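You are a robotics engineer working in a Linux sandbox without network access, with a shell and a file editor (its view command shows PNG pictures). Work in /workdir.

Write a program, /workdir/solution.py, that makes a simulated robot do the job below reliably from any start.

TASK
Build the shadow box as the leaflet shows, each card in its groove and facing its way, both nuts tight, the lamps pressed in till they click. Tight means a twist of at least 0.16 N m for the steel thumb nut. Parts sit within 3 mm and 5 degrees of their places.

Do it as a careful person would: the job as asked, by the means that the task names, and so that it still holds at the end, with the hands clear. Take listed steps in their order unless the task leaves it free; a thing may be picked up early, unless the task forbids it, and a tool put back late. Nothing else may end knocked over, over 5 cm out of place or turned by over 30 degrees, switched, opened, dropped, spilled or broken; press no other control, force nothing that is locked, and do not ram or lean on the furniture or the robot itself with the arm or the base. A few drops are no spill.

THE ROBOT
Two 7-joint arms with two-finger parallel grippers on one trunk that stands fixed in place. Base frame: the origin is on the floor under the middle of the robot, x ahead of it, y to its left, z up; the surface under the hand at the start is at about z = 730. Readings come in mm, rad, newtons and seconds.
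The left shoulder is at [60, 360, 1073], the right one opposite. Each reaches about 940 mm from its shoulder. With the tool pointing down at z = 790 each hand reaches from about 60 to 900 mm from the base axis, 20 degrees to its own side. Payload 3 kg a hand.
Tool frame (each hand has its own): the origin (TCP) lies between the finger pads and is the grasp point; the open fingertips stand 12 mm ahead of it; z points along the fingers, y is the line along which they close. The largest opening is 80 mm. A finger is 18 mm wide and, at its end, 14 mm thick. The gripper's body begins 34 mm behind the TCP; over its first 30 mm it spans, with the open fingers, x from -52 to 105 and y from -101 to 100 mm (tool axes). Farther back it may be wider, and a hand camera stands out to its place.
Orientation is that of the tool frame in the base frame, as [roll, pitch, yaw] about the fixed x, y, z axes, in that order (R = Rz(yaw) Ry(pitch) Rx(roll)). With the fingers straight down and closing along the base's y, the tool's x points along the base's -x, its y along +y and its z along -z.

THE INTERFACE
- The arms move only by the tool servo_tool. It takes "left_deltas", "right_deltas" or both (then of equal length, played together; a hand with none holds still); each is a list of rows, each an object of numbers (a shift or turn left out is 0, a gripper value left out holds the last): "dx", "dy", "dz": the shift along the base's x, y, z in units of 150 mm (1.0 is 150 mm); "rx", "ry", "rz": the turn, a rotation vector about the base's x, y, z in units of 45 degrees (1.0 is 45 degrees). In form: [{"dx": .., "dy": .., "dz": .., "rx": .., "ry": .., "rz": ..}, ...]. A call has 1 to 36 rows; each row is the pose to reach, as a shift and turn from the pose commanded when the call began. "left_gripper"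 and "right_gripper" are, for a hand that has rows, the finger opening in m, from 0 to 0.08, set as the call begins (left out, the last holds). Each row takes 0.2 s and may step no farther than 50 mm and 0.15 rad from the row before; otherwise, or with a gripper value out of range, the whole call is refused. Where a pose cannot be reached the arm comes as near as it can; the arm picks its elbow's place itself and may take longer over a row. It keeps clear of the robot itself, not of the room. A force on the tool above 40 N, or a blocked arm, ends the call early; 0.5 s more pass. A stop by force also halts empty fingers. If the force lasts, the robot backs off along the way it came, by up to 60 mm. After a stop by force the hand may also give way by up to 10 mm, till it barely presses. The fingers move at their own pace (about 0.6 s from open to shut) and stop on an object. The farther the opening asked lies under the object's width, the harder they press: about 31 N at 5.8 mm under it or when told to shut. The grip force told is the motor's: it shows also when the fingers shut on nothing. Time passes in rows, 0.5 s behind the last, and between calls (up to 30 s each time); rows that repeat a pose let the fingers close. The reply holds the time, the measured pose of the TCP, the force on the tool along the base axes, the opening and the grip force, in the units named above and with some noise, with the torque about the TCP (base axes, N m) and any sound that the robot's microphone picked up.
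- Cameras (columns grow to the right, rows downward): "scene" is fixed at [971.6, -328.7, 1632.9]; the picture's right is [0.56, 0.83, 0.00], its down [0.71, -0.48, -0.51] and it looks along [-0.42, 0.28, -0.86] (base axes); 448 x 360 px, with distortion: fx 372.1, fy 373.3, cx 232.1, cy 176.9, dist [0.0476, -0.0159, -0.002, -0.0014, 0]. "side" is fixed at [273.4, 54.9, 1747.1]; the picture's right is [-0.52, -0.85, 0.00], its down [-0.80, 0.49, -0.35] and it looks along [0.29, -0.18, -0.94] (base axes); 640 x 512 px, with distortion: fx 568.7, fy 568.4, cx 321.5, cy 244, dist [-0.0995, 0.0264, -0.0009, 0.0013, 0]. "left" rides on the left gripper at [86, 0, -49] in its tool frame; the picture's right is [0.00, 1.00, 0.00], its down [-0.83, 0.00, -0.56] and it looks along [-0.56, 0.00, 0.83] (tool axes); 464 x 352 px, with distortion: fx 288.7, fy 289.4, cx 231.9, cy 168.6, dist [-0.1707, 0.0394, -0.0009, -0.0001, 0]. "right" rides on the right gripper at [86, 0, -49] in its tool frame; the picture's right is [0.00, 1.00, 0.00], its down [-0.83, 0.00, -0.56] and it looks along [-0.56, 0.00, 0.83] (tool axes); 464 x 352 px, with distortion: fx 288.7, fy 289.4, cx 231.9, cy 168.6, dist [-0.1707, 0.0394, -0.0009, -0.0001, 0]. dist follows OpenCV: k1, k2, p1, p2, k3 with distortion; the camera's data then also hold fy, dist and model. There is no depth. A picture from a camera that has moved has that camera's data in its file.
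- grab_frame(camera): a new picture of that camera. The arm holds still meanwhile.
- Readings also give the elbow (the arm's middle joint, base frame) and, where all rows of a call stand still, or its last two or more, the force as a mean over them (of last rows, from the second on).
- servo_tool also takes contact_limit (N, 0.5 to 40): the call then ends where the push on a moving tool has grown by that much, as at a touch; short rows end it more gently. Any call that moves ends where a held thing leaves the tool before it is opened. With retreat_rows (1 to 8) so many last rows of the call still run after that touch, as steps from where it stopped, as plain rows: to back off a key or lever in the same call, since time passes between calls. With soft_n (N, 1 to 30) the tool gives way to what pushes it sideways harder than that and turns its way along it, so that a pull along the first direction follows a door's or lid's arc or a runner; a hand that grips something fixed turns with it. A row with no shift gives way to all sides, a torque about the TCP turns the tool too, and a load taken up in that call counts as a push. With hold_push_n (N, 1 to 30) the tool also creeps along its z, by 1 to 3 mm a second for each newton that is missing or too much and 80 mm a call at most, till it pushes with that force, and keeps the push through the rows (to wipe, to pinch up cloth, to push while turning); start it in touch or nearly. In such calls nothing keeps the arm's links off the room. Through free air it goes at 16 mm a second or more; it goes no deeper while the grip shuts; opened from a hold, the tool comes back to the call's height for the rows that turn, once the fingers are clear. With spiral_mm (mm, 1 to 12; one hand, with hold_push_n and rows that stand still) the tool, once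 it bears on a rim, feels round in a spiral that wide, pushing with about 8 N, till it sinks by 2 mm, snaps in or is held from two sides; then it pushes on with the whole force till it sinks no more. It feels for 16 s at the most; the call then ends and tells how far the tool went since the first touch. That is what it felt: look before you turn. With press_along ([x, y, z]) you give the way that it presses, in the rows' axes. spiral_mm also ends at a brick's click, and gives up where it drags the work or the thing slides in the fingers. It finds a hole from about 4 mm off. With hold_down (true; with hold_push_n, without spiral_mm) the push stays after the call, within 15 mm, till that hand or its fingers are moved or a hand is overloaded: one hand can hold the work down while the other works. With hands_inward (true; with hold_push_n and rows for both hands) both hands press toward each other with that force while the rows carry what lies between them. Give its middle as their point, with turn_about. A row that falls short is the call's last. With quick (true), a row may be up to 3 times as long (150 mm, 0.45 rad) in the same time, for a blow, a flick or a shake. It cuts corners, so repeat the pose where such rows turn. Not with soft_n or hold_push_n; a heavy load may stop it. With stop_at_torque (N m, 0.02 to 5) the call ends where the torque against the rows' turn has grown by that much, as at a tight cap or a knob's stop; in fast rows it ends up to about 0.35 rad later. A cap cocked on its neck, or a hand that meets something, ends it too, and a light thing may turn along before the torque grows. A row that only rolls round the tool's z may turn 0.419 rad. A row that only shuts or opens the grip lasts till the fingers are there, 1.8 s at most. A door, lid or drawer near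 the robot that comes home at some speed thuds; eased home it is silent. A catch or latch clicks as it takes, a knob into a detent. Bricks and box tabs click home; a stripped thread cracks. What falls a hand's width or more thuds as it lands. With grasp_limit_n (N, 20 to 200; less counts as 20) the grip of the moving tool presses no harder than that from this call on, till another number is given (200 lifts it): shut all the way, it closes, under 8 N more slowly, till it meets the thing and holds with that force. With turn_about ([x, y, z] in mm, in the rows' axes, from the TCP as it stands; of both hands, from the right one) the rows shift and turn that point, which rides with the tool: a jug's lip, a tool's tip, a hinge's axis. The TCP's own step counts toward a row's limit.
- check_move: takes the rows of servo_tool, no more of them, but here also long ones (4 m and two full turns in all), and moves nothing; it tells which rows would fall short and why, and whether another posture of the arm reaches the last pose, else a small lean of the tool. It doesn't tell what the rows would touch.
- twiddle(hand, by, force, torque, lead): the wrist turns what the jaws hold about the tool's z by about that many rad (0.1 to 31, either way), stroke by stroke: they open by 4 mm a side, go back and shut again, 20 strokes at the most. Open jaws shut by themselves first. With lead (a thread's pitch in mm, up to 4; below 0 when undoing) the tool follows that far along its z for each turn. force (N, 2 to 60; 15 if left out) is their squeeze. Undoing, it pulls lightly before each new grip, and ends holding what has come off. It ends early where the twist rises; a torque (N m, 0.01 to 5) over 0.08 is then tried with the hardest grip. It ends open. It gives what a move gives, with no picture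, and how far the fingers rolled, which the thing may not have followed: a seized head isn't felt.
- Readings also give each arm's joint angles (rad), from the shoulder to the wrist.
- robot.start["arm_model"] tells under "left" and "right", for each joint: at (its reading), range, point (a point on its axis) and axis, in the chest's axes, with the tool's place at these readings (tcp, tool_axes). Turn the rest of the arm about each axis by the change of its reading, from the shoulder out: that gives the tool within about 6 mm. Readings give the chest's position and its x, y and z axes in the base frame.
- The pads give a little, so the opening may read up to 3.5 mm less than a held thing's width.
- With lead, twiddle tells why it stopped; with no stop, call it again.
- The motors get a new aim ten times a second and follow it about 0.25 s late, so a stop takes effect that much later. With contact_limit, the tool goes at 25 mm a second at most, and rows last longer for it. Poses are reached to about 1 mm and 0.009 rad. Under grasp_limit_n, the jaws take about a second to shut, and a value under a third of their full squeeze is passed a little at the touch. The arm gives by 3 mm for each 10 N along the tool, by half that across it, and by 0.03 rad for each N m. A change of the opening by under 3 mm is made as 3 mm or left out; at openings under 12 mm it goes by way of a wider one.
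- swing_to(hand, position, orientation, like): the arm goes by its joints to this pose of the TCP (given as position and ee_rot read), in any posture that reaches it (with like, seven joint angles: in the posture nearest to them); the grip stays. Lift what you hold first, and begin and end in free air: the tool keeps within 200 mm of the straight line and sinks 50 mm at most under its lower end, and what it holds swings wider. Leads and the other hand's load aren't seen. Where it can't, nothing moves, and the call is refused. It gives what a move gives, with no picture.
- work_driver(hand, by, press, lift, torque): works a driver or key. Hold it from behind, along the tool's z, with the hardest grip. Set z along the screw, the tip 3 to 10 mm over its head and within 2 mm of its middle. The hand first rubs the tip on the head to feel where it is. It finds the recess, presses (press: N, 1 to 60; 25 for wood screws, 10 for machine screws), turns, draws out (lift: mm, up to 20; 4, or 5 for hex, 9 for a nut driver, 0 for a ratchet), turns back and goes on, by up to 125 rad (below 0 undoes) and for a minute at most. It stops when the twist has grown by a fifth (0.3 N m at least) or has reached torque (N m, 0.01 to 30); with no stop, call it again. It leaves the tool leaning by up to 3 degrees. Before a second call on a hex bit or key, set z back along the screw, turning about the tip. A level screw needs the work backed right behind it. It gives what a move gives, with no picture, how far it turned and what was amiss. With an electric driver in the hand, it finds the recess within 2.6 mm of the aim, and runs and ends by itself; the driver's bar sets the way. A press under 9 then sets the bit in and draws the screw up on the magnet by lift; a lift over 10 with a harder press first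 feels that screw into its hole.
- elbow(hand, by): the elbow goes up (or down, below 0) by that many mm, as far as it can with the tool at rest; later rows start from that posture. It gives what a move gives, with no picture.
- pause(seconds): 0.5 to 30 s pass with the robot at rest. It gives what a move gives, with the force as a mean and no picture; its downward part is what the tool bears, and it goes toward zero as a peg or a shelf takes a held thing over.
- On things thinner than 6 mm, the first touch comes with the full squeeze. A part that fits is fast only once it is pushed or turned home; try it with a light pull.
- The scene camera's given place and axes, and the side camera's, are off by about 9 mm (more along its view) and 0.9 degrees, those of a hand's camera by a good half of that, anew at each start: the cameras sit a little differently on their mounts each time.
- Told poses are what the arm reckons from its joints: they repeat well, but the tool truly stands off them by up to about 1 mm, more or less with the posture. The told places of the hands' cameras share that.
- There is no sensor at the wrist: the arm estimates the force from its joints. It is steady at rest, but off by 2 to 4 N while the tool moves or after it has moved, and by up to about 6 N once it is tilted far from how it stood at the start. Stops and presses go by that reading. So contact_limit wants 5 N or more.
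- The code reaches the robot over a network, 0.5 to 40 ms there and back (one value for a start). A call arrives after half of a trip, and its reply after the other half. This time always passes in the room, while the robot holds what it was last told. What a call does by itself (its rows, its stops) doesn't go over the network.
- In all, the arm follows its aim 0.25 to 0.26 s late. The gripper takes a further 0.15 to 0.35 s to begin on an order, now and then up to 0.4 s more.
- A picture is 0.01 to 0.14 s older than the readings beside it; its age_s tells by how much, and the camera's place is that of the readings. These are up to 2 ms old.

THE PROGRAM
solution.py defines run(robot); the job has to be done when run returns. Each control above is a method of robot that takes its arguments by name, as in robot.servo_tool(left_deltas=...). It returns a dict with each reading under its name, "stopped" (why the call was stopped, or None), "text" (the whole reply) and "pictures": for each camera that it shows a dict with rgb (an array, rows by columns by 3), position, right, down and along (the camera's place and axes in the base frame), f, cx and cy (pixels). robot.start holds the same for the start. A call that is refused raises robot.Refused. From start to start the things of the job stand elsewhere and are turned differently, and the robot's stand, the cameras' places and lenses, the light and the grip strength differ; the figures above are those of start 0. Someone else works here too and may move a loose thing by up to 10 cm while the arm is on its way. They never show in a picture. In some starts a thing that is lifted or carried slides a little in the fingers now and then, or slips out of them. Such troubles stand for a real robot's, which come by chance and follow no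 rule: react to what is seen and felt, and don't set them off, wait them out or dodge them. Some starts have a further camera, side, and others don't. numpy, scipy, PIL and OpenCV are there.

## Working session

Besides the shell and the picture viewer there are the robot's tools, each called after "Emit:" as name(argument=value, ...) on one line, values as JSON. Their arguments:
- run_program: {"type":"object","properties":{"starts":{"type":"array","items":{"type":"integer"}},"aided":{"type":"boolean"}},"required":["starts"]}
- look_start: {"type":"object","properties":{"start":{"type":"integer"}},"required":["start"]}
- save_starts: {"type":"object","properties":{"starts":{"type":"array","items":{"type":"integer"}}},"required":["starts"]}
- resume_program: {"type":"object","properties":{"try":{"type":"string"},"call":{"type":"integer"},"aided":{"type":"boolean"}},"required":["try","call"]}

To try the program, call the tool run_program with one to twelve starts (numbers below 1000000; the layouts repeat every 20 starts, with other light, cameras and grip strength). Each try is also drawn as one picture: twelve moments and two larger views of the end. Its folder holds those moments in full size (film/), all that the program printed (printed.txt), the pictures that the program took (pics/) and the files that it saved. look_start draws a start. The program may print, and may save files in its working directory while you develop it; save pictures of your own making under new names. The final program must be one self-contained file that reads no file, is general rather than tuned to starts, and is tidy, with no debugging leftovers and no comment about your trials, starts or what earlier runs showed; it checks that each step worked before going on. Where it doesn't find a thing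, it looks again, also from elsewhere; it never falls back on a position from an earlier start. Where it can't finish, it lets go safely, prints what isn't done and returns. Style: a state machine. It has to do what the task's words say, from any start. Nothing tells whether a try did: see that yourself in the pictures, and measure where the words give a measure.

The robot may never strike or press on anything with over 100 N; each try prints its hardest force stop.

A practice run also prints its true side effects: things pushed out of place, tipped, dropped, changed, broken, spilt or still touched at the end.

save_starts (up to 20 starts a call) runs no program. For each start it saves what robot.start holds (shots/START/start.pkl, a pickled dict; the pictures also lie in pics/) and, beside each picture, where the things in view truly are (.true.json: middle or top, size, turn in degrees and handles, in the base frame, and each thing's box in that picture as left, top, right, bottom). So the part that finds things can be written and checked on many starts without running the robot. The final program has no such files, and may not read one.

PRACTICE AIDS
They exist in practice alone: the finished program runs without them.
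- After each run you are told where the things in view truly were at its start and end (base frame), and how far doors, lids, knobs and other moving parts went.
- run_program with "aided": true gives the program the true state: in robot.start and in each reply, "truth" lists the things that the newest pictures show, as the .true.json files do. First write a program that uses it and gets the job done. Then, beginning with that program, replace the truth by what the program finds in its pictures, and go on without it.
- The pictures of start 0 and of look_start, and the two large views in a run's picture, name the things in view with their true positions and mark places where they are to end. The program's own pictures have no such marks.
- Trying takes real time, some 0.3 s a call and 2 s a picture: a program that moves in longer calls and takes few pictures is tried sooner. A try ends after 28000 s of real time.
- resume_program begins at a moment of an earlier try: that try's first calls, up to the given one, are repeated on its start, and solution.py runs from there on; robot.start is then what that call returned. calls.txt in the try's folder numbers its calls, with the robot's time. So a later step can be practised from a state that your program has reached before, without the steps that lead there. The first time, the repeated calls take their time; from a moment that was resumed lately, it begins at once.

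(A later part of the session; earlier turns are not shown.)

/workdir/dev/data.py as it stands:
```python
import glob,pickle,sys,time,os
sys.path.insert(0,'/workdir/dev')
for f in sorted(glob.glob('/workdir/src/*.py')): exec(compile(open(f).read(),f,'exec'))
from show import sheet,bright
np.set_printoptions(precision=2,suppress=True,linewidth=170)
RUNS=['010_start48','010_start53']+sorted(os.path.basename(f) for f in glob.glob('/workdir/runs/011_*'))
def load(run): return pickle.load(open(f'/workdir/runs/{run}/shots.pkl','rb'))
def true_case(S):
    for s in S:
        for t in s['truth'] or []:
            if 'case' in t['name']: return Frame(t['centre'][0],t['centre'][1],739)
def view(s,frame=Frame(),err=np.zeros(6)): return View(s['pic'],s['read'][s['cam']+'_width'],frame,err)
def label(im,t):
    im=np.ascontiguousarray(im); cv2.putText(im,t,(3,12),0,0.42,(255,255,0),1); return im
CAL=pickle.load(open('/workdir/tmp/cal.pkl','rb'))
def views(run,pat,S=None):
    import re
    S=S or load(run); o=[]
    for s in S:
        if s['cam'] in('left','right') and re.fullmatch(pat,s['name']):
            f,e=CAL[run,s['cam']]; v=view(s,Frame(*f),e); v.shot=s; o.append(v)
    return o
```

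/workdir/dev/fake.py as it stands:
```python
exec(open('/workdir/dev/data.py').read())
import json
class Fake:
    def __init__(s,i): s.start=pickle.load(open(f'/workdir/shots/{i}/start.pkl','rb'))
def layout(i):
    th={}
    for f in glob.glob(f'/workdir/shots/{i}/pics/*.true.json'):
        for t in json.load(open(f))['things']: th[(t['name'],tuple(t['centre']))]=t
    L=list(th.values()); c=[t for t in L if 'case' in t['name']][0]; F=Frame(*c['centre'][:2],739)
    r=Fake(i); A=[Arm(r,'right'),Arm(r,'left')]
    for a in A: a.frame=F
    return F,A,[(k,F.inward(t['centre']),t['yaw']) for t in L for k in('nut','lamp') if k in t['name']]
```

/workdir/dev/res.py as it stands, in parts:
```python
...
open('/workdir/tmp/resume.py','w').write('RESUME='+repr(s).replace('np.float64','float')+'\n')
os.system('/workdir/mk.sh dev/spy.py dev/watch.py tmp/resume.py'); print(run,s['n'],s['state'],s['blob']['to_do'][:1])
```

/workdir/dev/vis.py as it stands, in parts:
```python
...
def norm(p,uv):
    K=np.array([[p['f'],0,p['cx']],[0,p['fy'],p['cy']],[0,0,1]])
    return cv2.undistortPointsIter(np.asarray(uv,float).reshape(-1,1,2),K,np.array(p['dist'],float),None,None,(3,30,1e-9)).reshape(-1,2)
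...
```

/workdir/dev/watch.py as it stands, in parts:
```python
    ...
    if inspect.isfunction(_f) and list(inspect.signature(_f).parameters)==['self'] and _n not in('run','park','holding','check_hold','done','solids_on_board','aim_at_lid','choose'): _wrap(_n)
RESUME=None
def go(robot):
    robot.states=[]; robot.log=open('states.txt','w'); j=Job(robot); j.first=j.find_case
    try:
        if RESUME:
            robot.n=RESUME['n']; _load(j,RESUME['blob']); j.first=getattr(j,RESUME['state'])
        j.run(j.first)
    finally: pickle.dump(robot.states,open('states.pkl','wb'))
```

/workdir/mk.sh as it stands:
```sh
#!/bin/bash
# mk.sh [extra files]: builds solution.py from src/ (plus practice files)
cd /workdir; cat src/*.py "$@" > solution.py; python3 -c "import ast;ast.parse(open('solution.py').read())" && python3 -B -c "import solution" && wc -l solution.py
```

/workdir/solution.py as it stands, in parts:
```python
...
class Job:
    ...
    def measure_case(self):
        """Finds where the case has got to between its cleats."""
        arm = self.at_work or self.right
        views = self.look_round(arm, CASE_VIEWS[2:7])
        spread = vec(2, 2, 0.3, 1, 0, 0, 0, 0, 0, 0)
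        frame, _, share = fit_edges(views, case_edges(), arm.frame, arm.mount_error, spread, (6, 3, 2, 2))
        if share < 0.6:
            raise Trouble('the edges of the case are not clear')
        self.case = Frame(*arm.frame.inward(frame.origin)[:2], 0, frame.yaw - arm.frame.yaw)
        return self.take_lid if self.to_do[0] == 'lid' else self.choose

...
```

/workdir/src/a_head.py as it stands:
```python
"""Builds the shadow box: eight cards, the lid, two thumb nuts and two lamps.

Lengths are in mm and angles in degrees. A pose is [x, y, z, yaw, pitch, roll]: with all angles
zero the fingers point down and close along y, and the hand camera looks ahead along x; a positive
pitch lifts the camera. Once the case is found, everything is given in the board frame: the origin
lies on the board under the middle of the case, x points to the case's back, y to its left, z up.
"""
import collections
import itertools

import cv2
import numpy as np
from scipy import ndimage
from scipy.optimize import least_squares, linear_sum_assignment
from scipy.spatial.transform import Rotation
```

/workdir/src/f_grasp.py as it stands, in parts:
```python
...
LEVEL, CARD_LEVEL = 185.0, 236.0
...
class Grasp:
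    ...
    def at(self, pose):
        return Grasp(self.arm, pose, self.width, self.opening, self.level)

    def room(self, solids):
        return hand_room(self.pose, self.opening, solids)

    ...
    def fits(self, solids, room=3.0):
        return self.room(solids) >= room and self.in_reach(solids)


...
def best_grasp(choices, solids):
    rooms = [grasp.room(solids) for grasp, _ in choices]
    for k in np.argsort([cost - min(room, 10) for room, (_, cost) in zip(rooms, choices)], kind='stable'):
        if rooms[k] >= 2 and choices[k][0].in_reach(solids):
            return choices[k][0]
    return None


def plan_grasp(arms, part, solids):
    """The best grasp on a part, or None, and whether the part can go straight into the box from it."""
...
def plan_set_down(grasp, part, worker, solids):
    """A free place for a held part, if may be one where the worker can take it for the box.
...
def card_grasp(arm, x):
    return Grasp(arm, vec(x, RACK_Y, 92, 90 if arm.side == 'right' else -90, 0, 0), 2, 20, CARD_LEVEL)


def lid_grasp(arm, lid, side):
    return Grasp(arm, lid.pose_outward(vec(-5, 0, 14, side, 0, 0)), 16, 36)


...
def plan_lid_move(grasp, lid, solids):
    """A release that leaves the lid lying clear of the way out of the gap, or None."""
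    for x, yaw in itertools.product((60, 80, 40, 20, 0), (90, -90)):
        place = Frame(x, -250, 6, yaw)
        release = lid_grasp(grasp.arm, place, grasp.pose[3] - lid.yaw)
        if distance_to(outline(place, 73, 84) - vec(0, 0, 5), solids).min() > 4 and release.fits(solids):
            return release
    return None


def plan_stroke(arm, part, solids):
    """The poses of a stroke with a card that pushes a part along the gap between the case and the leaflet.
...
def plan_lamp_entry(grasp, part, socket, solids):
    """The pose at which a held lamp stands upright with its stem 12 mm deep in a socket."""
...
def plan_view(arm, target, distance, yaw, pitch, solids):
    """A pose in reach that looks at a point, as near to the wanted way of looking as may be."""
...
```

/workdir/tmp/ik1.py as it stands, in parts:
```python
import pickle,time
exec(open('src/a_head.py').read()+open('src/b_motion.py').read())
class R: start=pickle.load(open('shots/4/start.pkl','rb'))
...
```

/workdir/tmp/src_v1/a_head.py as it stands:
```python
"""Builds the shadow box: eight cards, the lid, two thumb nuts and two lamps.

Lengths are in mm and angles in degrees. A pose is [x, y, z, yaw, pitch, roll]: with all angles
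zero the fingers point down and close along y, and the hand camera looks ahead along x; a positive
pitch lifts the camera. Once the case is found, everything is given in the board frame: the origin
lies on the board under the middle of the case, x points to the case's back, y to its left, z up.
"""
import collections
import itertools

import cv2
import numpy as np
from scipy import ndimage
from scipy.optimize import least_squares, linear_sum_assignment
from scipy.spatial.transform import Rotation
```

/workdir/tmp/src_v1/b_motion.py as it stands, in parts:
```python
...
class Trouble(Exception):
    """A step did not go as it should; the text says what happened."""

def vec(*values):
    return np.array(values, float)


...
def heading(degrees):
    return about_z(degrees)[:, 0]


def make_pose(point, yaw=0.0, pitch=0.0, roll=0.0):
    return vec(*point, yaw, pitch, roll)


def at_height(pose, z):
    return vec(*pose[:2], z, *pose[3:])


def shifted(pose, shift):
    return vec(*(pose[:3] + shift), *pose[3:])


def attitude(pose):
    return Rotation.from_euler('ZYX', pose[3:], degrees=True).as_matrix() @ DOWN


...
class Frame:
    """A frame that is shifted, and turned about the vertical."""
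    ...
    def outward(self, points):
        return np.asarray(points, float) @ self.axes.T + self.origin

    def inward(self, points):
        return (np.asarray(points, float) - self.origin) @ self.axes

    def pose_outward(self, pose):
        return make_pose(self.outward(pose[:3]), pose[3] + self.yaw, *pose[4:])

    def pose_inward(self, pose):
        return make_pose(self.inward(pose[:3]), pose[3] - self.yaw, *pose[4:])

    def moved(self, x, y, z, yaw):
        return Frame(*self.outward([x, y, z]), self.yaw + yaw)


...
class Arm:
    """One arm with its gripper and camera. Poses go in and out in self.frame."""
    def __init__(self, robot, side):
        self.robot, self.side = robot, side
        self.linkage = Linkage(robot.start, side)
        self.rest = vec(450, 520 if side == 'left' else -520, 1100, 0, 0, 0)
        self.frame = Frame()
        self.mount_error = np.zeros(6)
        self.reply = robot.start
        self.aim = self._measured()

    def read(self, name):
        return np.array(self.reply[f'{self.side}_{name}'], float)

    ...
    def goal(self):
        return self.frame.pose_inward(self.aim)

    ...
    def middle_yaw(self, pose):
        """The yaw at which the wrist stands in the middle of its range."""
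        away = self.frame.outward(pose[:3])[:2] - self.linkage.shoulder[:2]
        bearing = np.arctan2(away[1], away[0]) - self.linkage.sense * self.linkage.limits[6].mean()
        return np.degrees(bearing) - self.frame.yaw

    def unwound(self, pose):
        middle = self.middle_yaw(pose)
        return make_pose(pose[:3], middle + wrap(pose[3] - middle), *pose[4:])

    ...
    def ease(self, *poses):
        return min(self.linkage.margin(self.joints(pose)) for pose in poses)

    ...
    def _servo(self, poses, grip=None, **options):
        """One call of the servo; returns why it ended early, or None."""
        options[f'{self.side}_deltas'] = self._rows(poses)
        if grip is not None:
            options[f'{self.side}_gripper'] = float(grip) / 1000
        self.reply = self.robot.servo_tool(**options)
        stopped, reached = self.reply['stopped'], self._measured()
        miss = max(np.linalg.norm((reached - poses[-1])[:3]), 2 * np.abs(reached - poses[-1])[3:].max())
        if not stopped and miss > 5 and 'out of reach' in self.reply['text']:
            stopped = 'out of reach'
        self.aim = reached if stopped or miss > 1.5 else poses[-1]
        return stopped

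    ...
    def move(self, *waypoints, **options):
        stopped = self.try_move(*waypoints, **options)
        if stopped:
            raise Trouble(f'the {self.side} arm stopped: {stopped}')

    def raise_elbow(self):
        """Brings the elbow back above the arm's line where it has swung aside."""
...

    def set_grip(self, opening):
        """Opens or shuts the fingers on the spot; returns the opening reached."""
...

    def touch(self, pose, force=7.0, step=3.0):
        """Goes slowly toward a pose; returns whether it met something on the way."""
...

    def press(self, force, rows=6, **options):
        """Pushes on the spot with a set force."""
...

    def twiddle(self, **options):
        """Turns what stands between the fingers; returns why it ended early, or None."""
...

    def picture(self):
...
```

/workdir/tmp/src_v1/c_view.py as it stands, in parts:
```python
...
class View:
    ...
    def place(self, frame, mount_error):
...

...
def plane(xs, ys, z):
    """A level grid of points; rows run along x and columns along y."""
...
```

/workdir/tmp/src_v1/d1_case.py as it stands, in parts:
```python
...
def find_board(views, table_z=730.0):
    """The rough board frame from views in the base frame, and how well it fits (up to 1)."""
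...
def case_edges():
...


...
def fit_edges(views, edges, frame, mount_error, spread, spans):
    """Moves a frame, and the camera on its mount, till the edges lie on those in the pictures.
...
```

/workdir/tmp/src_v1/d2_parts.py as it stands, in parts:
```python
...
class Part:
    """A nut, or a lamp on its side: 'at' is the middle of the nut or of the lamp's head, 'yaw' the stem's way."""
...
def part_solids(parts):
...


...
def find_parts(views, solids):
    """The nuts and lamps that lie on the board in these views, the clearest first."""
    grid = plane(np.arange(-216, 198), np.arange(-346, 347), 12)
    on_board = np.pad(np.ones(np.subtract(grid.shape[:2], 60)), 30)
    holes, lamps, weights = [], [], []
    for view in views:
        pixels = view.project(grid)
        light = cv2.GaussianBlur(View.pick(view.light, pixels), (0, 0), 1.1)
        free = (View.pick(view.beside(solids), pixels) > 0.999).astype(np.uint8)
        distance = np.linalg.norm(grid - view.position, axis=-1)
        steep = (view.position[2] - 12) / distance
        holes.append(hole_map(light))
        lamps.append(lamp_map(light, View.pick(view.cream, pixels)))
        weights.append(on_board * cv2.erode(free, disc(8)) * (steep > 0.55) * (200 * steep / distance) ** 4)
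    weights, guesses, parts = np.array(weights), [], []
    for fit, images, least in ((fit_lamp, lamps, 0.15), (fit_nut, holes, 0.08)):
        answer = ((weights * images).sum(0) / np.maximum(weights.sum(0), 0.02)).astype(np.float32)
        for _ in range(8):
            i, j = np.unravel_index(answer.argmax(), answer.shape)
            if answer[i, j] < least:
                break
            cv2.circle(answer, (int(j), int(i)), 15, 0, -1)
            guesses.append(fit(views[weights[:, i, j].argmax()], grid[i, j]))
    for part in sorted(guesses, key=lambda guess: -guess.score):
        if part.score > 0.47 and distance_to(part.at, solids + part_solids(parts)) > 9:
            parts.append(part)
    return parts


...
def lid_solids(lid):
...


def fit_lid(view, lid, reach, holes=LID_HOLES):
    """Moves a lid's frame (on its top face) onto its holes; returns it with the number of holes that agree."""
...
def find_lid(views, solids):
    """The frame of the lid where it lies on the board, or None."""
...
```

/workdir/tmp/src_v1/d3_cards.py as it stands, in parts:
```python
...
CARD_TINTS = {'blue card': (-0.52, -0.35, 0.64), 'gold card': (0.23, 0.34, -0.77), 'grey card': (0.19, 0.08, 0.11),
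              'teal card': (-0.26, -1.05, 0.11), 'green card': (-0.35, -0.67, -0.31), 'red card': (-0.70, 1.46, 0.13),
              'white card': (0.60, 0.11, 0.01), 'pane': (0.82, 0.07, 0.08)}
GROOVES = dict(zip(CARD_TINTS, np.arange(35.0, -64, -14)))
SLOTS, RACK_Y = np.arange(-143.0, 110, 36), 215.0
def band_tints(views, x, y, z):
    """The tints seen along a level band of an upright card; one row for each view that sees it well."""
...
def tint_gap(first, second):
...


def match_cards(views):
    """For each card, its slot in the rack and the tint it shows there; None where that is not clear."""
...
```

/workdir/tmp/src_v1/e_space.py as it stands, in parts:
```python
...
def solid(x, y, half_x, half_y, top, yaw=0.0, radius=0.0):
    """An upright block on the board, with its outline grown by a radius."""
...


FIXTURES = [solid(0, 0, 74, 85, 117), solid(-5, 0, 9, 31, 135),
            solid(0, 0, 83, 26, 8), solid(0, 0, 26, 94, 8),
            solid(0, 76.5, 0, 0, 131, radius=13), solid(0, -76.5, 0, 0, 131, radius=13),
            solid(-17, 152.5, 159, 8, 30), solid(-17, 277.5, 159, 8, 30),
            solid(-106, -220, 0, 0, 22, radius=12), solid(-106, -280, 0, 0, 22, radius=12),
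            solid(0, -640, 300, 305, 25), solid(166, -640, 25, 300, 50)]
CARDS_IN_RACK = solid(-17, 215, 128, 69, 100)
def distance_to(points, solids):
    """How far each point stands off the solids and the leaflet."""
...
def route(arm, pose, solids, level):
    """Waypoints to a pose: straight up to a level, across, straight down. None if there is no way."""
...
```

```bash
cd /workdir && sed -i 's/part_solids(parts)) > 9:/part_solids(parts)) > 3:/' src/d2_parts.py && python3 - <<'E'
p='src/b_motion.py'; s=open(p).read()
s=s.replace("""        self.reply = robot.start
        self.aim""","""        self.reply, self.sounds = robot.start, ''
        self.aim""")
s=s.replace("""        self.reply = self.robot.servo_tool(**options)
""","""        self.reply = self.robot.servo_tool(**options)
        self.sounds += str(self.reply.get('heard') or '')
""")
open(p,'w').write(s)
E
cat > src/g_job.py <<'E'


# ---------------------------------------------------------------- the job

STUDS = {'right nut': (0, -76.5), 'left nut': (0, 76.5)}
SOCKETS = {'left lamp': (55.5, 35), 'right lamp': (55.5, -35)}
LID_TOP, HANDLE_TOP, NUT_TOP, LAMP_TOP = 117.0, 135.0, 130.0, 137.0
NUT_TORQUE = 0.3

# Ways of looking: the point looked at, the distance, the yaw (for the right hand) and the pitch.
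CASE_VIEWS = [((0, 0, 90), 235, yaw, pitch) for yaw, pitch in
              ((-60, 20), (-25, -8), (10, 25), (45, -5), (80, 22), (115, 0), (150, 20), (185, -5))]
CASE_VIEWS += [((122, 0, 10), 320, 90, 34), ((40, -130, 10), 320, 90, 34), ((-130, -30, 10), 320, 0, 34)]
RACK_VIEWS = [((-80, 215, 90), 230, 0, 10), ((60, 215, 90), 230, 0, 10), ((-17, 215, 100), 270, -90, 30)]
BOARD_VIEWS = [((122, 0, 10), 320, 90, 34), ((70, -200, 10), 320, 90, 34), ((-110, -210, 10), 320, 0, 34),
               ((-130, 0, 10), 320, 0, 34), ((-20, 130, 10), 320, 0, 34)]

# Where to go on after trouble in a state; a state that is not listed is tried again.
AFTER_TROUBLE = {'move_lid': 'survey', 'rake': 'survey', 'take_card': 'check_card', 'insert_card': 'check_card',
                 'take_lid': 'survey', 'place_lid': 'check_lid', 'take_part': 'survey', 'move_part': 'survey',
                 'start_nut': 'check_stud', 'tighten_nut': 'check_stud', 'insert_lamp': 'press_lamp'}


class Job:
    """The state machine. A state is a method that does one step, checks it and returns the next state."""

    def __init__(self, robot):
        self.robot = robot
        self.arms = self.right, self.left = Arm(robot, 'right'), Arm(robot, 'left')
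        self.to_do = [*GROOVES, 'lid', *STUDS, *SOCKETS]
        self.cards, self.parts, self.lid, self.case = {}, [], None, Frame()
        self.at_work, self.held, self.part = None, None, None
        self.tries = collections.Counter()

    def run(self, state):
        while state:
            try:
                state = state()
            except (Trouble, self.robot.Refused) as trouble:
                print(f'{state.__name__}: {trouble}')
                state = self.recover(state)
        print('Not done: ' + ', '.join(self.to_do) if self.to_do else 'The shadow box is built.')

    def count(self, name):
        """Counts a try at something for the item in hand; returns how many came before it."""
        key = name, len(self.to_do)
        self.tries[key] += 1
        return self.tries[key] - 1

    def recover(self, state):
        """Puts back what is held, lifts the hand clear and chooses where to go on."""
        if self.held and self.holding():
            with only_reported(self.robot):
                self.set_down(self.held)
        with only_reported(self.robot):
            self.lift_clear()
        if state == self.finish:
            return None
        if self.count('trouble') >= 7:
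            return self.finish
        return getattr(self, AFTER_TROUBLE.get(state.__name__, state.__name__))

    def choose(self):
        if not self.to_do:
            return self.finish
        if self.to_do[0] in GROOVES:
            return self.take_card
        return self.take_lid if self.to_do[0] == 'lid' else self.take_part

    def done(self):
        print(f'The {self.to_do.pop(0)} is in place.')

    def finish(self):
        self.lift_clear()
        self.park()
        return None

    # ------------------------------------------------------------ common moves

    def large_solids(self, without=None):
        """Everything that stands on the board but the loose nuts and lamps."""
        solids = FIXTURES + [solid(*at, 0, 0, LAMP_TOP + 1, radius=12) for name, at in SOCKETS.items()
                             if name not in self.to_do]
        if 'pane' in self.to_do:
            solids.append(CARDS_IN_RACK)
        if self.lid not in (None, without):
            solids += lid_solids(self.lid)
        return solids

    def solids(self, without=None):
        return self.large_solids(without) + part_solids(part for part in self.parts if part is not without)

    def go(self, arm, pose, grip=None):
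        """Takes a hand over everything to a pose, with the other one out of the way."""
        if self.at_work is not arm:
            self.park()
        self.at_work = arm
        way = route(arm, pose, self.solids(), self.held.level if self.held else LEVEL)
        if way is None:
            raise Trouble(f'there is no free way for the {arm.side} hand')
        arm.move(*way, grip=grip)
        arm.raise_elbow()

    def park(self):
        arm = self.at_work
        if arm:
            self.go(arm, arm.frame.pose_inward(arm.rest))
        self.at_work = None

    def look(self, arm, target, distance, yaw, pitch):
        """A list with the view of a point; it is empty if no pose in reach shows that point."""
        pose = plan_view(arm, vec(*target), distance, yaw, pitch, self.solids())
        if pose is None:
            return []
        self.go(arm, pose, grip=80)
        return [arm.picture()]

    def look_round(self, arm, ways, turn=0):
        mirror = -1 if arm is self.left else 1
        return [view for target, distance, yaw, pitch in ways
                for view in self.look(arm, target, distance, mirror * yaw + turn, pitch)]

    def holding(self):
        return max(0.6, self.held.width - 4.5) < self.held.arm.width < self.held.opening - 3

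    def check_hold(self):
        if not self.holding():
            raise Trouble(f'the fingers stand {self.held.arm.width:.1f} mm apart on a thing of {self.held.width} mm')

    def take(self, grasp):
        arm = grasp.arm
        self.go(arm, shifted(grasp.pose, vec(0, 0, 30)), grip=grasp.opening)
        if arm.touch(grasp.pose, 8, 5):
            raise Trouble('the fingers met something on their way down')
        self.held = grasp
        arm.set_grip(0)
        self.check_hold()
        arm.move(shifted(grasp.pose, vec(0, 0, 30)), step=10)
        arm.move(at_height(grasp.pose, grasp.level))
        self.check_hold()

    def set_down(self, release):
        """Lowers what is held till it stands, feeling to both sides if it meets something, and lets go."""
        arm = release.arm
        for aside in (0, 1.5, -1.5):
            pose = shifted(release.pose, aside * attitude(release.pose)[:, 1])
            if aside:
                arm.move(shifted(arm.goal, vec(0, 0, 5)), at_height(pose, arm.goal[2] + 5))
            else:
                self.go(arm, shifted(pose, vec(0, 0, 42)))
            arm.touch(pose, 7, 5)
            self.check_hold()
            if arm.pose[2] < pose[2] + 12:
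                return self.lift_clear()
        raise Trouble('what is held cannot be set down')

    def lift_clear(self, opening=None):
        """Lets go of what is held and goes straight up."""
        arm = self.at_work
        if self.held:
            arm.set_grip(opening or self.held.opening)
        self.held = None
        if arm and arm.goal[2] < LEVEL:
            arm.move(at_height(arm.goal, LEVEL))

    def over_case(self, at, z):
        """The right hand's easiest upright pose over a point of the case."""
        pose = make_pose(self.case.outward([*at, z]))
        return make_pose(pose[:3], self.right.middle_yaw(pose))

    def feel_top(self, at, expected):
        """The height of what stands at a point of the case, felt with shut fingers; None if there is nothing."""
        arm, pose = self.right, self.over_case(at, expected + 12)
        self.go(arm, shifted(pose, vec(0, 0, 22)), grip=0)
        return arm.pose[2] - 12 if arm.touch(shifted(pose, vec(0, 0, -5)), 7, 2) else None

    # ------------------------------------------------------------ finding things

    def find_case(self):
        for arm in self.arms:
            arm.move(at_height(arm.goal, arm.rest[2]), arm.rest)
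        views = []
        for pose in ((400, -60, 1130, 0, 0, 0), (450, -60, 1150, 0, 22, 0), (450, 200, 1150, 0, 12, 0),
                     (450, -200, 1150, 0, 12, 0)):
            self.left.move(vec(*pose))
            views.append(self.left.picture())
            frame, score = find_board(views)
            if len(views) > 1 and score > 0.6:
                self.left.frame = self.right.frame = frame
                self.at_work = self.left
                return self.measure_left
        raise Trouble('the case is not in sight')

    def calibrate(self, arm):
        """Finds the case exactly, and with it how the hand's camera sits on its mount."""
        views = self.look_round(arm, CASE_VIEWS, 12 * self.count(arm.side))
        rough, _ = find_board([view.place(Frame(), arm.mount_error) for view in views])
        frame, mount_error, share = calibrate(views, rough, arm.mount_error)
        if share < 0.7 or np.linalg.norm(frame.origin - arm.frame.origin) > 30:
            raise Trouble('the edges of the case are not clear')
        arm.frame, arm.mount_error = frame, mount_error

    def measure_left(self):
        self.calibrate(self.left)
        self.right.frame = self.left.frame
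        return self.read_rack

    def read_rack(self):
        self.cards = match_cards(self.look_round(self.left, RACK_VIEWS, -20 * self.count('rack')))
        if not self.cards:
            raise Trouble('the cards in the rack cannot be told apart')
        return self.measure_right

    def measure_right(self):
        self.calibrate(self.right)
        return self.survey

    def measure_case(self):
        """Finds where the case has got to between its cleats."""
        arm = self.right
        views = self.look_round(arm, CASE_VIEWS[2:7], 12 * self.count('case'))
        spread = vec(2, 2, 0.3, 1, 0, 0, 0, 0, 0, 0)
        frame, _, share = fit_edges(views, case_edges(), arm.frame, arm.mount_error, spread, (6, 3, 2, 2))
        if share < 0.6:
            raise Trouble('the edges of the case are not clear')
        self.case = Frame(*arm.frame.inward(frame.origin)[:2], 0, frame.yaw - arm.frame.yaw)
        return self.choose

    def survey(self):
        """Looks over the board for the lid and for the nuts and lamps that are still loose."""
        wanted = collections.Counter(name.split()[1] for name in self.to_do if name in STUDS or name in SOCKETS)
        self.parts, self.lid = [], None
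        views = []
        for turn in (0, 70, -70):
            views += self.look_round(self.right, BOARD_VIEWS, turn)
            if 'lid' in self.to_do:
                self.lid = self.lid or find_lid(views, self.large_solids())
            found = find_parts(views, self.large_solids())
            self.parts = [part for kind in wanted for part in [p for p in found if p.kind == kind][:wanted[kind]]]
            if len(self.parts) == sum(wanted.values()) and (self.lid or 'lid' not in self.to_do):
                break
        return self.clear_gap if 'pane' in self.to_do else self.choose

    def look_closely(self, part):
        views = self.look(self.right, part.at + vec(0, 0, 11), 190, self.right.goal[3], 34)
        found = find_parts(views, self.large_solids()) if views else []
        near = [seen for seen in found if seen.kind == part.kind and np.linalg.norm(seen.at - part.at) < 20]
        if not near:
            raise Trouble(f'the {part.kind} is not where it was')
        part.at, part.yaw = near[0].at, near[0].yaw

    # ------------------------------------------------------------ parts behind the case

    def clear_gap(self):
        """Sees to parts that lie where no hand fits, while there is a card to push them out with."""
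        for part in sorted(self.parts, key=lambda part: part.at[1]):
            if part.at[0] > 73 and part.at[1] < 145:
                grasp, _ = plan_grasp([self.right], part, FIXTURES)
                if (grasp is None or grasp.room(FIXTURES) < 4) and self.count('rake') < 7:
                    self.part = part
                    way_out = plane(np.arange(-20, 161, 10), np.arange(-165, -99, 10), 0)
                    in_the_way = self.lid and distance_to(way_out, lid_solids(self.lid)).min() < 0
                    return self.move_lid if in_the_way else self.rake
        return self.choose

    def move_lid(self):
        grasp = self.aim_at_lid()
        release, lid = plan_lid_move(grasp, self.lid, self.solids(self.lid))
        if release:
            self.take(grasp)
            self.set_down(release)
            self.lid = lid
        return self.rake

    def rake(self):
        arm = self.right
        self.look_closely(self.part)
        stroke = plan_stroke(arm, self.part, self.solids(self.part))
        if stroke is None:
            raise Trouble(f'there is no room to push the {self.part.kind} out')
        grasp = card_grasp(arm, min(self.cards[name][0] for name in GROOVES if name in self.to_do))
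        self.take(grasp)
        self.go(arm, shifted(stroke[0], vec(0, 0, 25)))
        if arm.touch(stroke[0], 7, 5):
            raise Trouble('the card came down on something')
        for pose in stroke[1:]:
            if arm.touch(pose, 9, 5):
                break
        arm.move(shifted(arm.goal, vec(0, 4, 0)))
        self.set_down(grasp.at(shifted(grasp.pose, vec(0, 0, 6))))
        return self.survey

    # ------------------------------------------------------------ cards

    def take_card(self):
        slot, _ = self.cards[self.to_do[0]]
        grasps = [card_grasp(arm, slot) for arm in self.arms]
        self.take(max(grasps, key=lambda grasp: min(grasp.arm.ease(grasp.pose, at_height(grasp.pose, CARD_LEVEL)), 0.3)
                      + 0.1 * (grasp.arm is self.at_work)))
        return self.insert_card

    def insert_card(self):
        arm = self.held.arm
        pose = self.case.pose_outward(vec(GROOVES[self.to_do[0]], 0, 125, *self.held.pose[3:]))
        self.go(arm, at_height(pose, 214))
        self.check_hold()
        if arm.touch(pose, 7, 5):
            raise Trouble('the card does not go into its groove')
        self.check_hold()
        self.lift_clear(14)
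        return self.check_card

    def sees_card(self, x, y, z, aside):
        """Whether the top bar of the card at hand shows at a place, seen from a little before it."""
        arm = self.at_work
        views = self.look(arm, (x - aside, y, z + 7), 170, -90 if arm is self.left else 90, 26)
        return any(tint_gap(band_tints(views, x, y, z), self.cards[self.to_do[0]][1]) < 0.6)

    def check_card(self):
        name = self.to_do[0]
        x, y, _ = self.case.outward([GROOVES[name], 0, 0])
        aside = (70, 45, 95)[self.count('card') % 3]
        if self.sees_card(x, y, 103, aside):
            self.done()
            return self.measure_case if self.to_do[0] == 'lid' else self.choose
        if self.sees_card(self.cards[name][0], RACK_Y, 93, aside):
            return self.measure_case
        raise Trouble(f'the {name} is neither in its groove nor in the rack')

    # ------------------------------------------------------------ lid

    def aim_at_lid(self):
        if self.lid is None:
            raise Trouble('the lid is not in sight')
        views = self.look(self.right, self.lid.origin, 230, 45, 34)
        lid, agreeing = fit_lid(views[0], self.lid, 5) if views else (None, 0)
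        if agreeing < 3:
            raise Trouble('the lid is not where it was')
        self.lid = lid
        grasp = best_grasp([(lid_grasp(self.right, lid, 90), 0), (lid_grasp(self.right, lid, -90), 1)], self.solids(lid))
        if grasp is None:
            raise Trouble('there is no room to take the lid')
        return grasp

    def take_lid(self):
        self.take(self.aim_at_lid())
        return self.place_lid

    def place_lid(self):
        arm = self.right
        pose = arm.unwound(self.case.pose_outward(vec(-5, 0, LID_TOP + 10, self.held.pose[3] - self.lid.yaw, 0, 0)))
        self.go(arm, at_height(pose, 160))
        arm.touch(pose)
        if arm.pose[2] > 139:
            arm.press(10, spiral_mm=4)
            arm.touch(at_height(arm.goal, pose[2]))
        self.check_hold()
        if arm.pose[2] > 139:
            raise Trouble('the lid does not go over the studs')
        self.lift_clear()
        return self.check_lid

    def check_lid(self):
        top = self.feel_top((-5, 0), HANDLE_TOP)
        self.lift_clear()
        if top is None:
            return self.measure_case
        if top > HANDLE_TOP + 3:
            self.lid = self.case.moved(0, 0, top - HANDLE_TOP + LID_TOP, 0)
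            return self.take_lid
        self.lid = None
        self.done()
        return self.read_sockets

    def read_sockets(self):
        """Takes the case's place from the open lamp holes in its lid."""
        holes = np.array([(*at, 5) for name, at in SOCKETS.items() if name in self.to_do])
        lid = self.case.moved(0, 0, LID_TOP, 0)
        views = self.look(self.right, lid.outward([50, 0, 0]), 170, 45 + 45 * (self.count('sockets') % 4), 34)
        lid, agreeing = fit_lid(views[0], lid, 5, holes) if views else (None, 0)
        if agreeing < len(holes):
            raise Trouble('the lamp holes are not in sight')
        self.case = Frame(*lid.origin[:2], 0, lid.yaw)
        return self.choose

    # ------------------------------------------------------------ nuts and lamps

    def take_part(self):
        """Takes a part of the kind that is next, or else one that is in its way."""
        if self.count('take') > 12:
            return self.finish
        kind = self.to_do[0].split()[1]
        wanted = [part for part in self.parts if part.kind == kind]
        in_the_way = [part for part in self.parts if part.kind != kind
                      and any(np.linalg.norm(part.at - other.at) < 130 for other in wanted)]
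        for part in wanted + in_the_way:
            if plan_grasp(self.arms, part, self.solids(part))[0]:
                self.look_closely(part)
                grasp, working = plan_grasp(self.arms, part, self.solids(part))
                if grasp:
                    self.part = part
                    self.parts.remove(part)
                    self.take(grasp)
                    if not working or part.kind != kind or grasp.arm is self.left:
                        return self.move_part
                    return self.start_nut if kind == 'nut' else self.insert_lamp
        raise Trouble(f'no {kind} can be taken')

    def move_part(self):
        release, part = plan_set_down(self.held, self.part, self.right, self.solids())
        if release is None:
            raise Trouble(f'there is no free place for the {self.part.kind}')
        self.set_down(release)
        self.parts.insert(0, part)
        return self.take_part

    def start_nut(self):
        arm, pose = self.right, self.over_case(STUDS[self.to_do[0]], 134)
        self.go(arm, at_height(pose, 153))
        arm.touch(pose, 6, 2)
        stopped = arm.press(8, spiral_mm=4)
        self.check_hold()
        if 'sank' not in (stopped or '') or arm.pose[2] > 145:
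            raise Trouble('the nut does not go onto the stud')
        arm.set_grip(self.held.opening)
        self.held = None
        arm.move(at_height(pose, 138), step=3)
        return self.tighten_nut

    def check_stud(self):
        """Feels whether there is a nut on the stud."""
        arm, stud = self.right, STUDS[self.to_do[0]]
        top = self.feel_top(stud, NUT_TOP) or NUT_TOP
        arm.move(self.over_case(stud, top + 16))
        arm.set_grip(37)
        width = 0 if arm.touch(self.over_case(stud, top + 3)) else arm.set_grip(0)
        arm.set_grip(37)
        if width > 20:
            return self.tighten_nut
        self.lift_clear()
        return self.survey

    def tighten_nut(self):
        arm, stud = self.right, STUDS[self.to_do[0]]
        for _ in range(5):
            if arm.goal[2] < NUT_TOP + 3:
                arm.move(at_height(arm.goal, NUT_TOP + 4))
            stopped = arm.twiddle(by=31, force=15, torque=NUT_TORQUE, lead=1)
            if stopped:
                break
        if 'torque asked for' not in (stopped or ''):
            raise Trouble(f'the nut does not get tight: {stopped}')
        self.lift_clear()
        top = self.feel_top(stud, NUT_TOP)
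        if top is None or top > NUT_TOP + 2.5:
            raise Trouble('the nut does not lie on the lid')
        self.done()
        return self.read_sockets

    def insert_lamp(self):
        arm, socket = self.right, self.case.outward([*SOCKETS[self.to_do[0]], LID_TOP])
        entry = plan_lamp_entry(self.held, self.part, socket, self.solids())
        if entry is None:
            raise Trouble('there is no room to put the lamp in')
        self.go(arm, shifted(entry.pose, vec(0, 0, 22)))
        self.check_hold()
        arm.touch(entry.pose, 7, 2)
        if arm.pose[2] > entry.pose[2] + 6:
            arm.press(8, spiral_mm=5, press_along=[0, 0, -1])
        if arm.pose[2] > entry.pose[2] + 6:
            raise Trouble('the lamp does not go into its hole')
        self.lift_clear()
        return self.press_lamp

    def press_lamp(self):
        arm, socket = self.right, SOCKETS[self.to_do[0]]
        arm.sounds = ''
        top = self.feel_top(socket, LAMP_TOP)
        if top is None:
            self.lift_clear()
            return self.survey
        arm.press(30, rows=15)
        if 'snap' not in arm.sounds:
            arm.touch(shifted(arm.goal, vec(0, 0, -3)), 6, 0.5)
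        self.lift_clear()
        if 'snap' not in arm.sounds:
            raise Trouble('the lamp does not click')
        self.done()
        return self.read_sockets if self.to_do else self.finish


def run(robot):
    job = Job(robot)
    job.run(job.find_case)
E
python3 - <<'E'
p='/workdir/src/f_grasp.py'; s=open(p).read()
s=s.replace('''"""A release that leaves the lid lying clear of the way out of the gap, or None."""''','''"""A release that leaves the lid clear of the way out of the gap, and the lid as it will lie."""''')
s=s.replace('''release.fits(solids):
            return release
    return None
''','''release.fits(solids):
            return release, place
    return None, None
''')
open(p,'w').write(s)
p='/workdir/src/b_motion.py'; s=open(p).read()
s=s.replace('''def vec(*values):''','''@contextlib.contextmanager
def only_reported(robot):
    """Trouble inside this block is printed and has no further consequence."""
    try:
        yield
    except (Trouble, robot.Refused) as trouble:
        print(f'letting go: {trouble}')


def vec(*values):''',1)
open(p,'w').write(s)
p='/workdir/src/a_head.py'; s=open(p).read()
s=s.replace('import collections\n','import collections\nimport contextlib\n')
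open(p,'w').write(s)
E
```

```text
(no output)
```

```bash
cd /workdir && python3 - <<'E'
p='src/g_job.py'; s=open(p).read()
def rep(a,b):
    global s
    assert s.count(a)==1,a
    s=s.replace(a,b)
rep("""        stopped = arm.press(8, spiral_mm=4)
        self.check_hold()
        if 'sank' not in (stopped or '') or arm.pose[2] > 145:
""","""        sank = arm.pose[2] > 139 and 'sank' in (arm.press(8, spiral_mm=4) or '')
        self.check_hold()
        if arm.pose[2] > (145 if sank else 139):
""")
rep("""        self.check_hold()
        arm.touch(entry.pose, 7, 2)
""","""        self.check_hold()
        arm.sounds = ''
        arm.touch(entry.pose, 7, 2)
""")
rep("""        arm.sounds = ''
        top = self.feel_top(socket, LAMP_TOP)
        if top is None:
""","""        if self.feel_top(socket, LAMP_TOP) is None:
""")
rep("""        if 'snap' not in arm.sounds:
            raise Trouble('the lamp does not click')
""","""        if 'snap' not in arm.sounds:
            lamp, lid = self.feel_top(socket, LAMP_TOP), self.feel_top((40, 0), LID_TOP)
            if lamp is None or lid is None or lamp - lid > LAMP_TOP - LID_TOP + 0.5:
                raise Trouble('the lamp does not click home')
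""")
rep("arm = self.at_work\n        views = self.look(arm, (x - aside","arm = self.at_work or self.right\n        views = self.look(arm, (x - aside")
rep("self.count('trouble') >= 7","self.count('trouble') >= 9")
rep("self.count('rake') < 7","self.count('rake') < 6")
rep("plan_grasp([self.right], part, FIXTURES)","plan_grasp(self.arms, part, FIXTURES)")
open(p,'w').write(s)
p='dev/watch.py'; s=open(p).read()
rep("RESUME=None\n","""RESUME=None
LOG=[]
def note(*a): LOG[0].write('   > '+' '.join(str(x) for x in a)+'\\n'); LOG[0].flush()
_ft=Job.feel_top
def _feel(self,at,e):
    t=_ft(self,at,e); note('top',at,e,t and round(t,2)); return t
Job.feel_top=_feel
_sc=Job.sees_card
def _sees(self,x,y,z,aside):
    global tint_gap
    tg=tint_gap
    def spy(a,b):
        g=tg(a,b); note('tint',self.to_do[0],self.at_work.side,z,np.round(a,2).tolist(),np.round(b,2).tolist(),np.round(g,2).tolist()); return g
    tint_gap=spy
    try: return _sc(self,x,y,z,aside)
    finally: tint_gap=tg
Job.sees_card=_sees
_tk=Job.take
def _take(self,g):
    note('take',g.arm.side,g.pose,'w',g.width,'o',g.opening,'room',round(g.room(self.solids(self.lid if g.width==16 else None)),1)); return _tk(self,g)
Job.take=_take
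_sd=Job.set_down
def _down(self,g):
    note('down',g.pose); return _sd(self,g)
Job.set_down=_down
_fp=find_parts
def find_parts(v,s):
    P=_fp(v,s); note('parts',len(v),[(p.kind,*np.round(p.at[:2],1).tolist(),round(p.yaw),round(float(p.score),2)) for p in P]); return P
_fe=fit_edges
def fit_edges(*a):
    f,e,sh=_fe(*a); note('edges',f.origin,round(f.yaw,2),e,round(sh,2)); return f,e,sh
_fb=find_board
def find_board(*a):
    f,sc=_fb(*a); note('board',f.origin,f.yaw,round(float(sc),2)); return f,sc
_mc=match_cards
def match_cards(v):
    c=_mc(v)
    if c:
        t=np.array([b for a,b in c.values()]); note('cards',[a for a,b in c.values()].__repr__().replace('np.float64',''),np.round(tint_gap(np.array(list(CARD_TINTS.values())),t-t.mean(0)),2).tolist())
    return c
_rc=Job.recover
def _rec(self,state):
    import sys; note('TROUBLE',state.__name__,sys.exc_info()[1]); return _rc(self,state)
Job.recover=_rec
Job.done=lambda self: self.to_do.pop(0)
""")
rep("j=Job(robot); j.first","LOG.append(robot.log); j=Job(robot); j.first")
open(p,'w').write(s)
E
./mk.sh dev/spy.py dev/watch.py && python3 -c "import solution" && cat > tmp/t9.py <<'E'
exec(open('/workdir/dev/fake.py').read())
for i in range(20):
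    F,A,T=layout(i)
    for k,c,y in T:
        if c[0]>80:
            p=Part(k,c-(10*heading(y) if k=='lamp' else 0),y if k=='lamp' else 0)
            s=plan_stroke(A[0],p,FIXTURES+[CARDS_IN_RACK]+lid_solids(Frame(60,-250,6,90)))
            print(i,k,c[:2],s and [q[[0,1,3]].round().tolist() for q in s])
E
python3 tmp/t9.py
```

```text
1582 solution.py
0 lamp [109. -60.] [[127.0, -54.0, 127.0], [127.0, -146.0, 127.0], [47.0, -166.0, 127.0]]
5 lamp [145. -43.] [[127.0, 21.0, 127.0], [127.0, -146.0, 127.0], [37.0, -168.0, 127.0]]
6 nut [ 117. -101.] [[127.0, -86.0, 127.0], [127.0, -146.0, 127.0], [97.0, -154.0, 127.0]]
11 nut [131. -53.] [[127.0, -20.0, 127.0], [127.0, -146.0, 127.0], [57.0, -164.0, 127.0]]
13 nut [133.  95.] [[127.0, 115.0, 53.0], [127.0, -40.0, 53.0]]
13 lamp [105. -58.] [[127.0, -51.0, 127.0], [127.0, -146.0, 127.0], [37.0, -168.0, 127.0]]
15 nut [107. -31.] [[127.0, -30.0, 127.0], [127.0, -146.0, 127.0], [37.0, -168.0, 127.0]]
16 nut [135. -58.] [[127.0, -20.0, 127.0], [127.0, -146.0, 127.0], [87.0, -156.0, 127.0]]
17 nut [140. -42.] [[127.0, 3.0, 127.0], [127.0, -146.0, 127.0], [57.0, -164.0, 127.0]]
18 nut [103. -60.] [[127.0, -64.0, 127.0], [127.0, -146.0, 127.0], [37.0, -168.0, 127.0]]
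```

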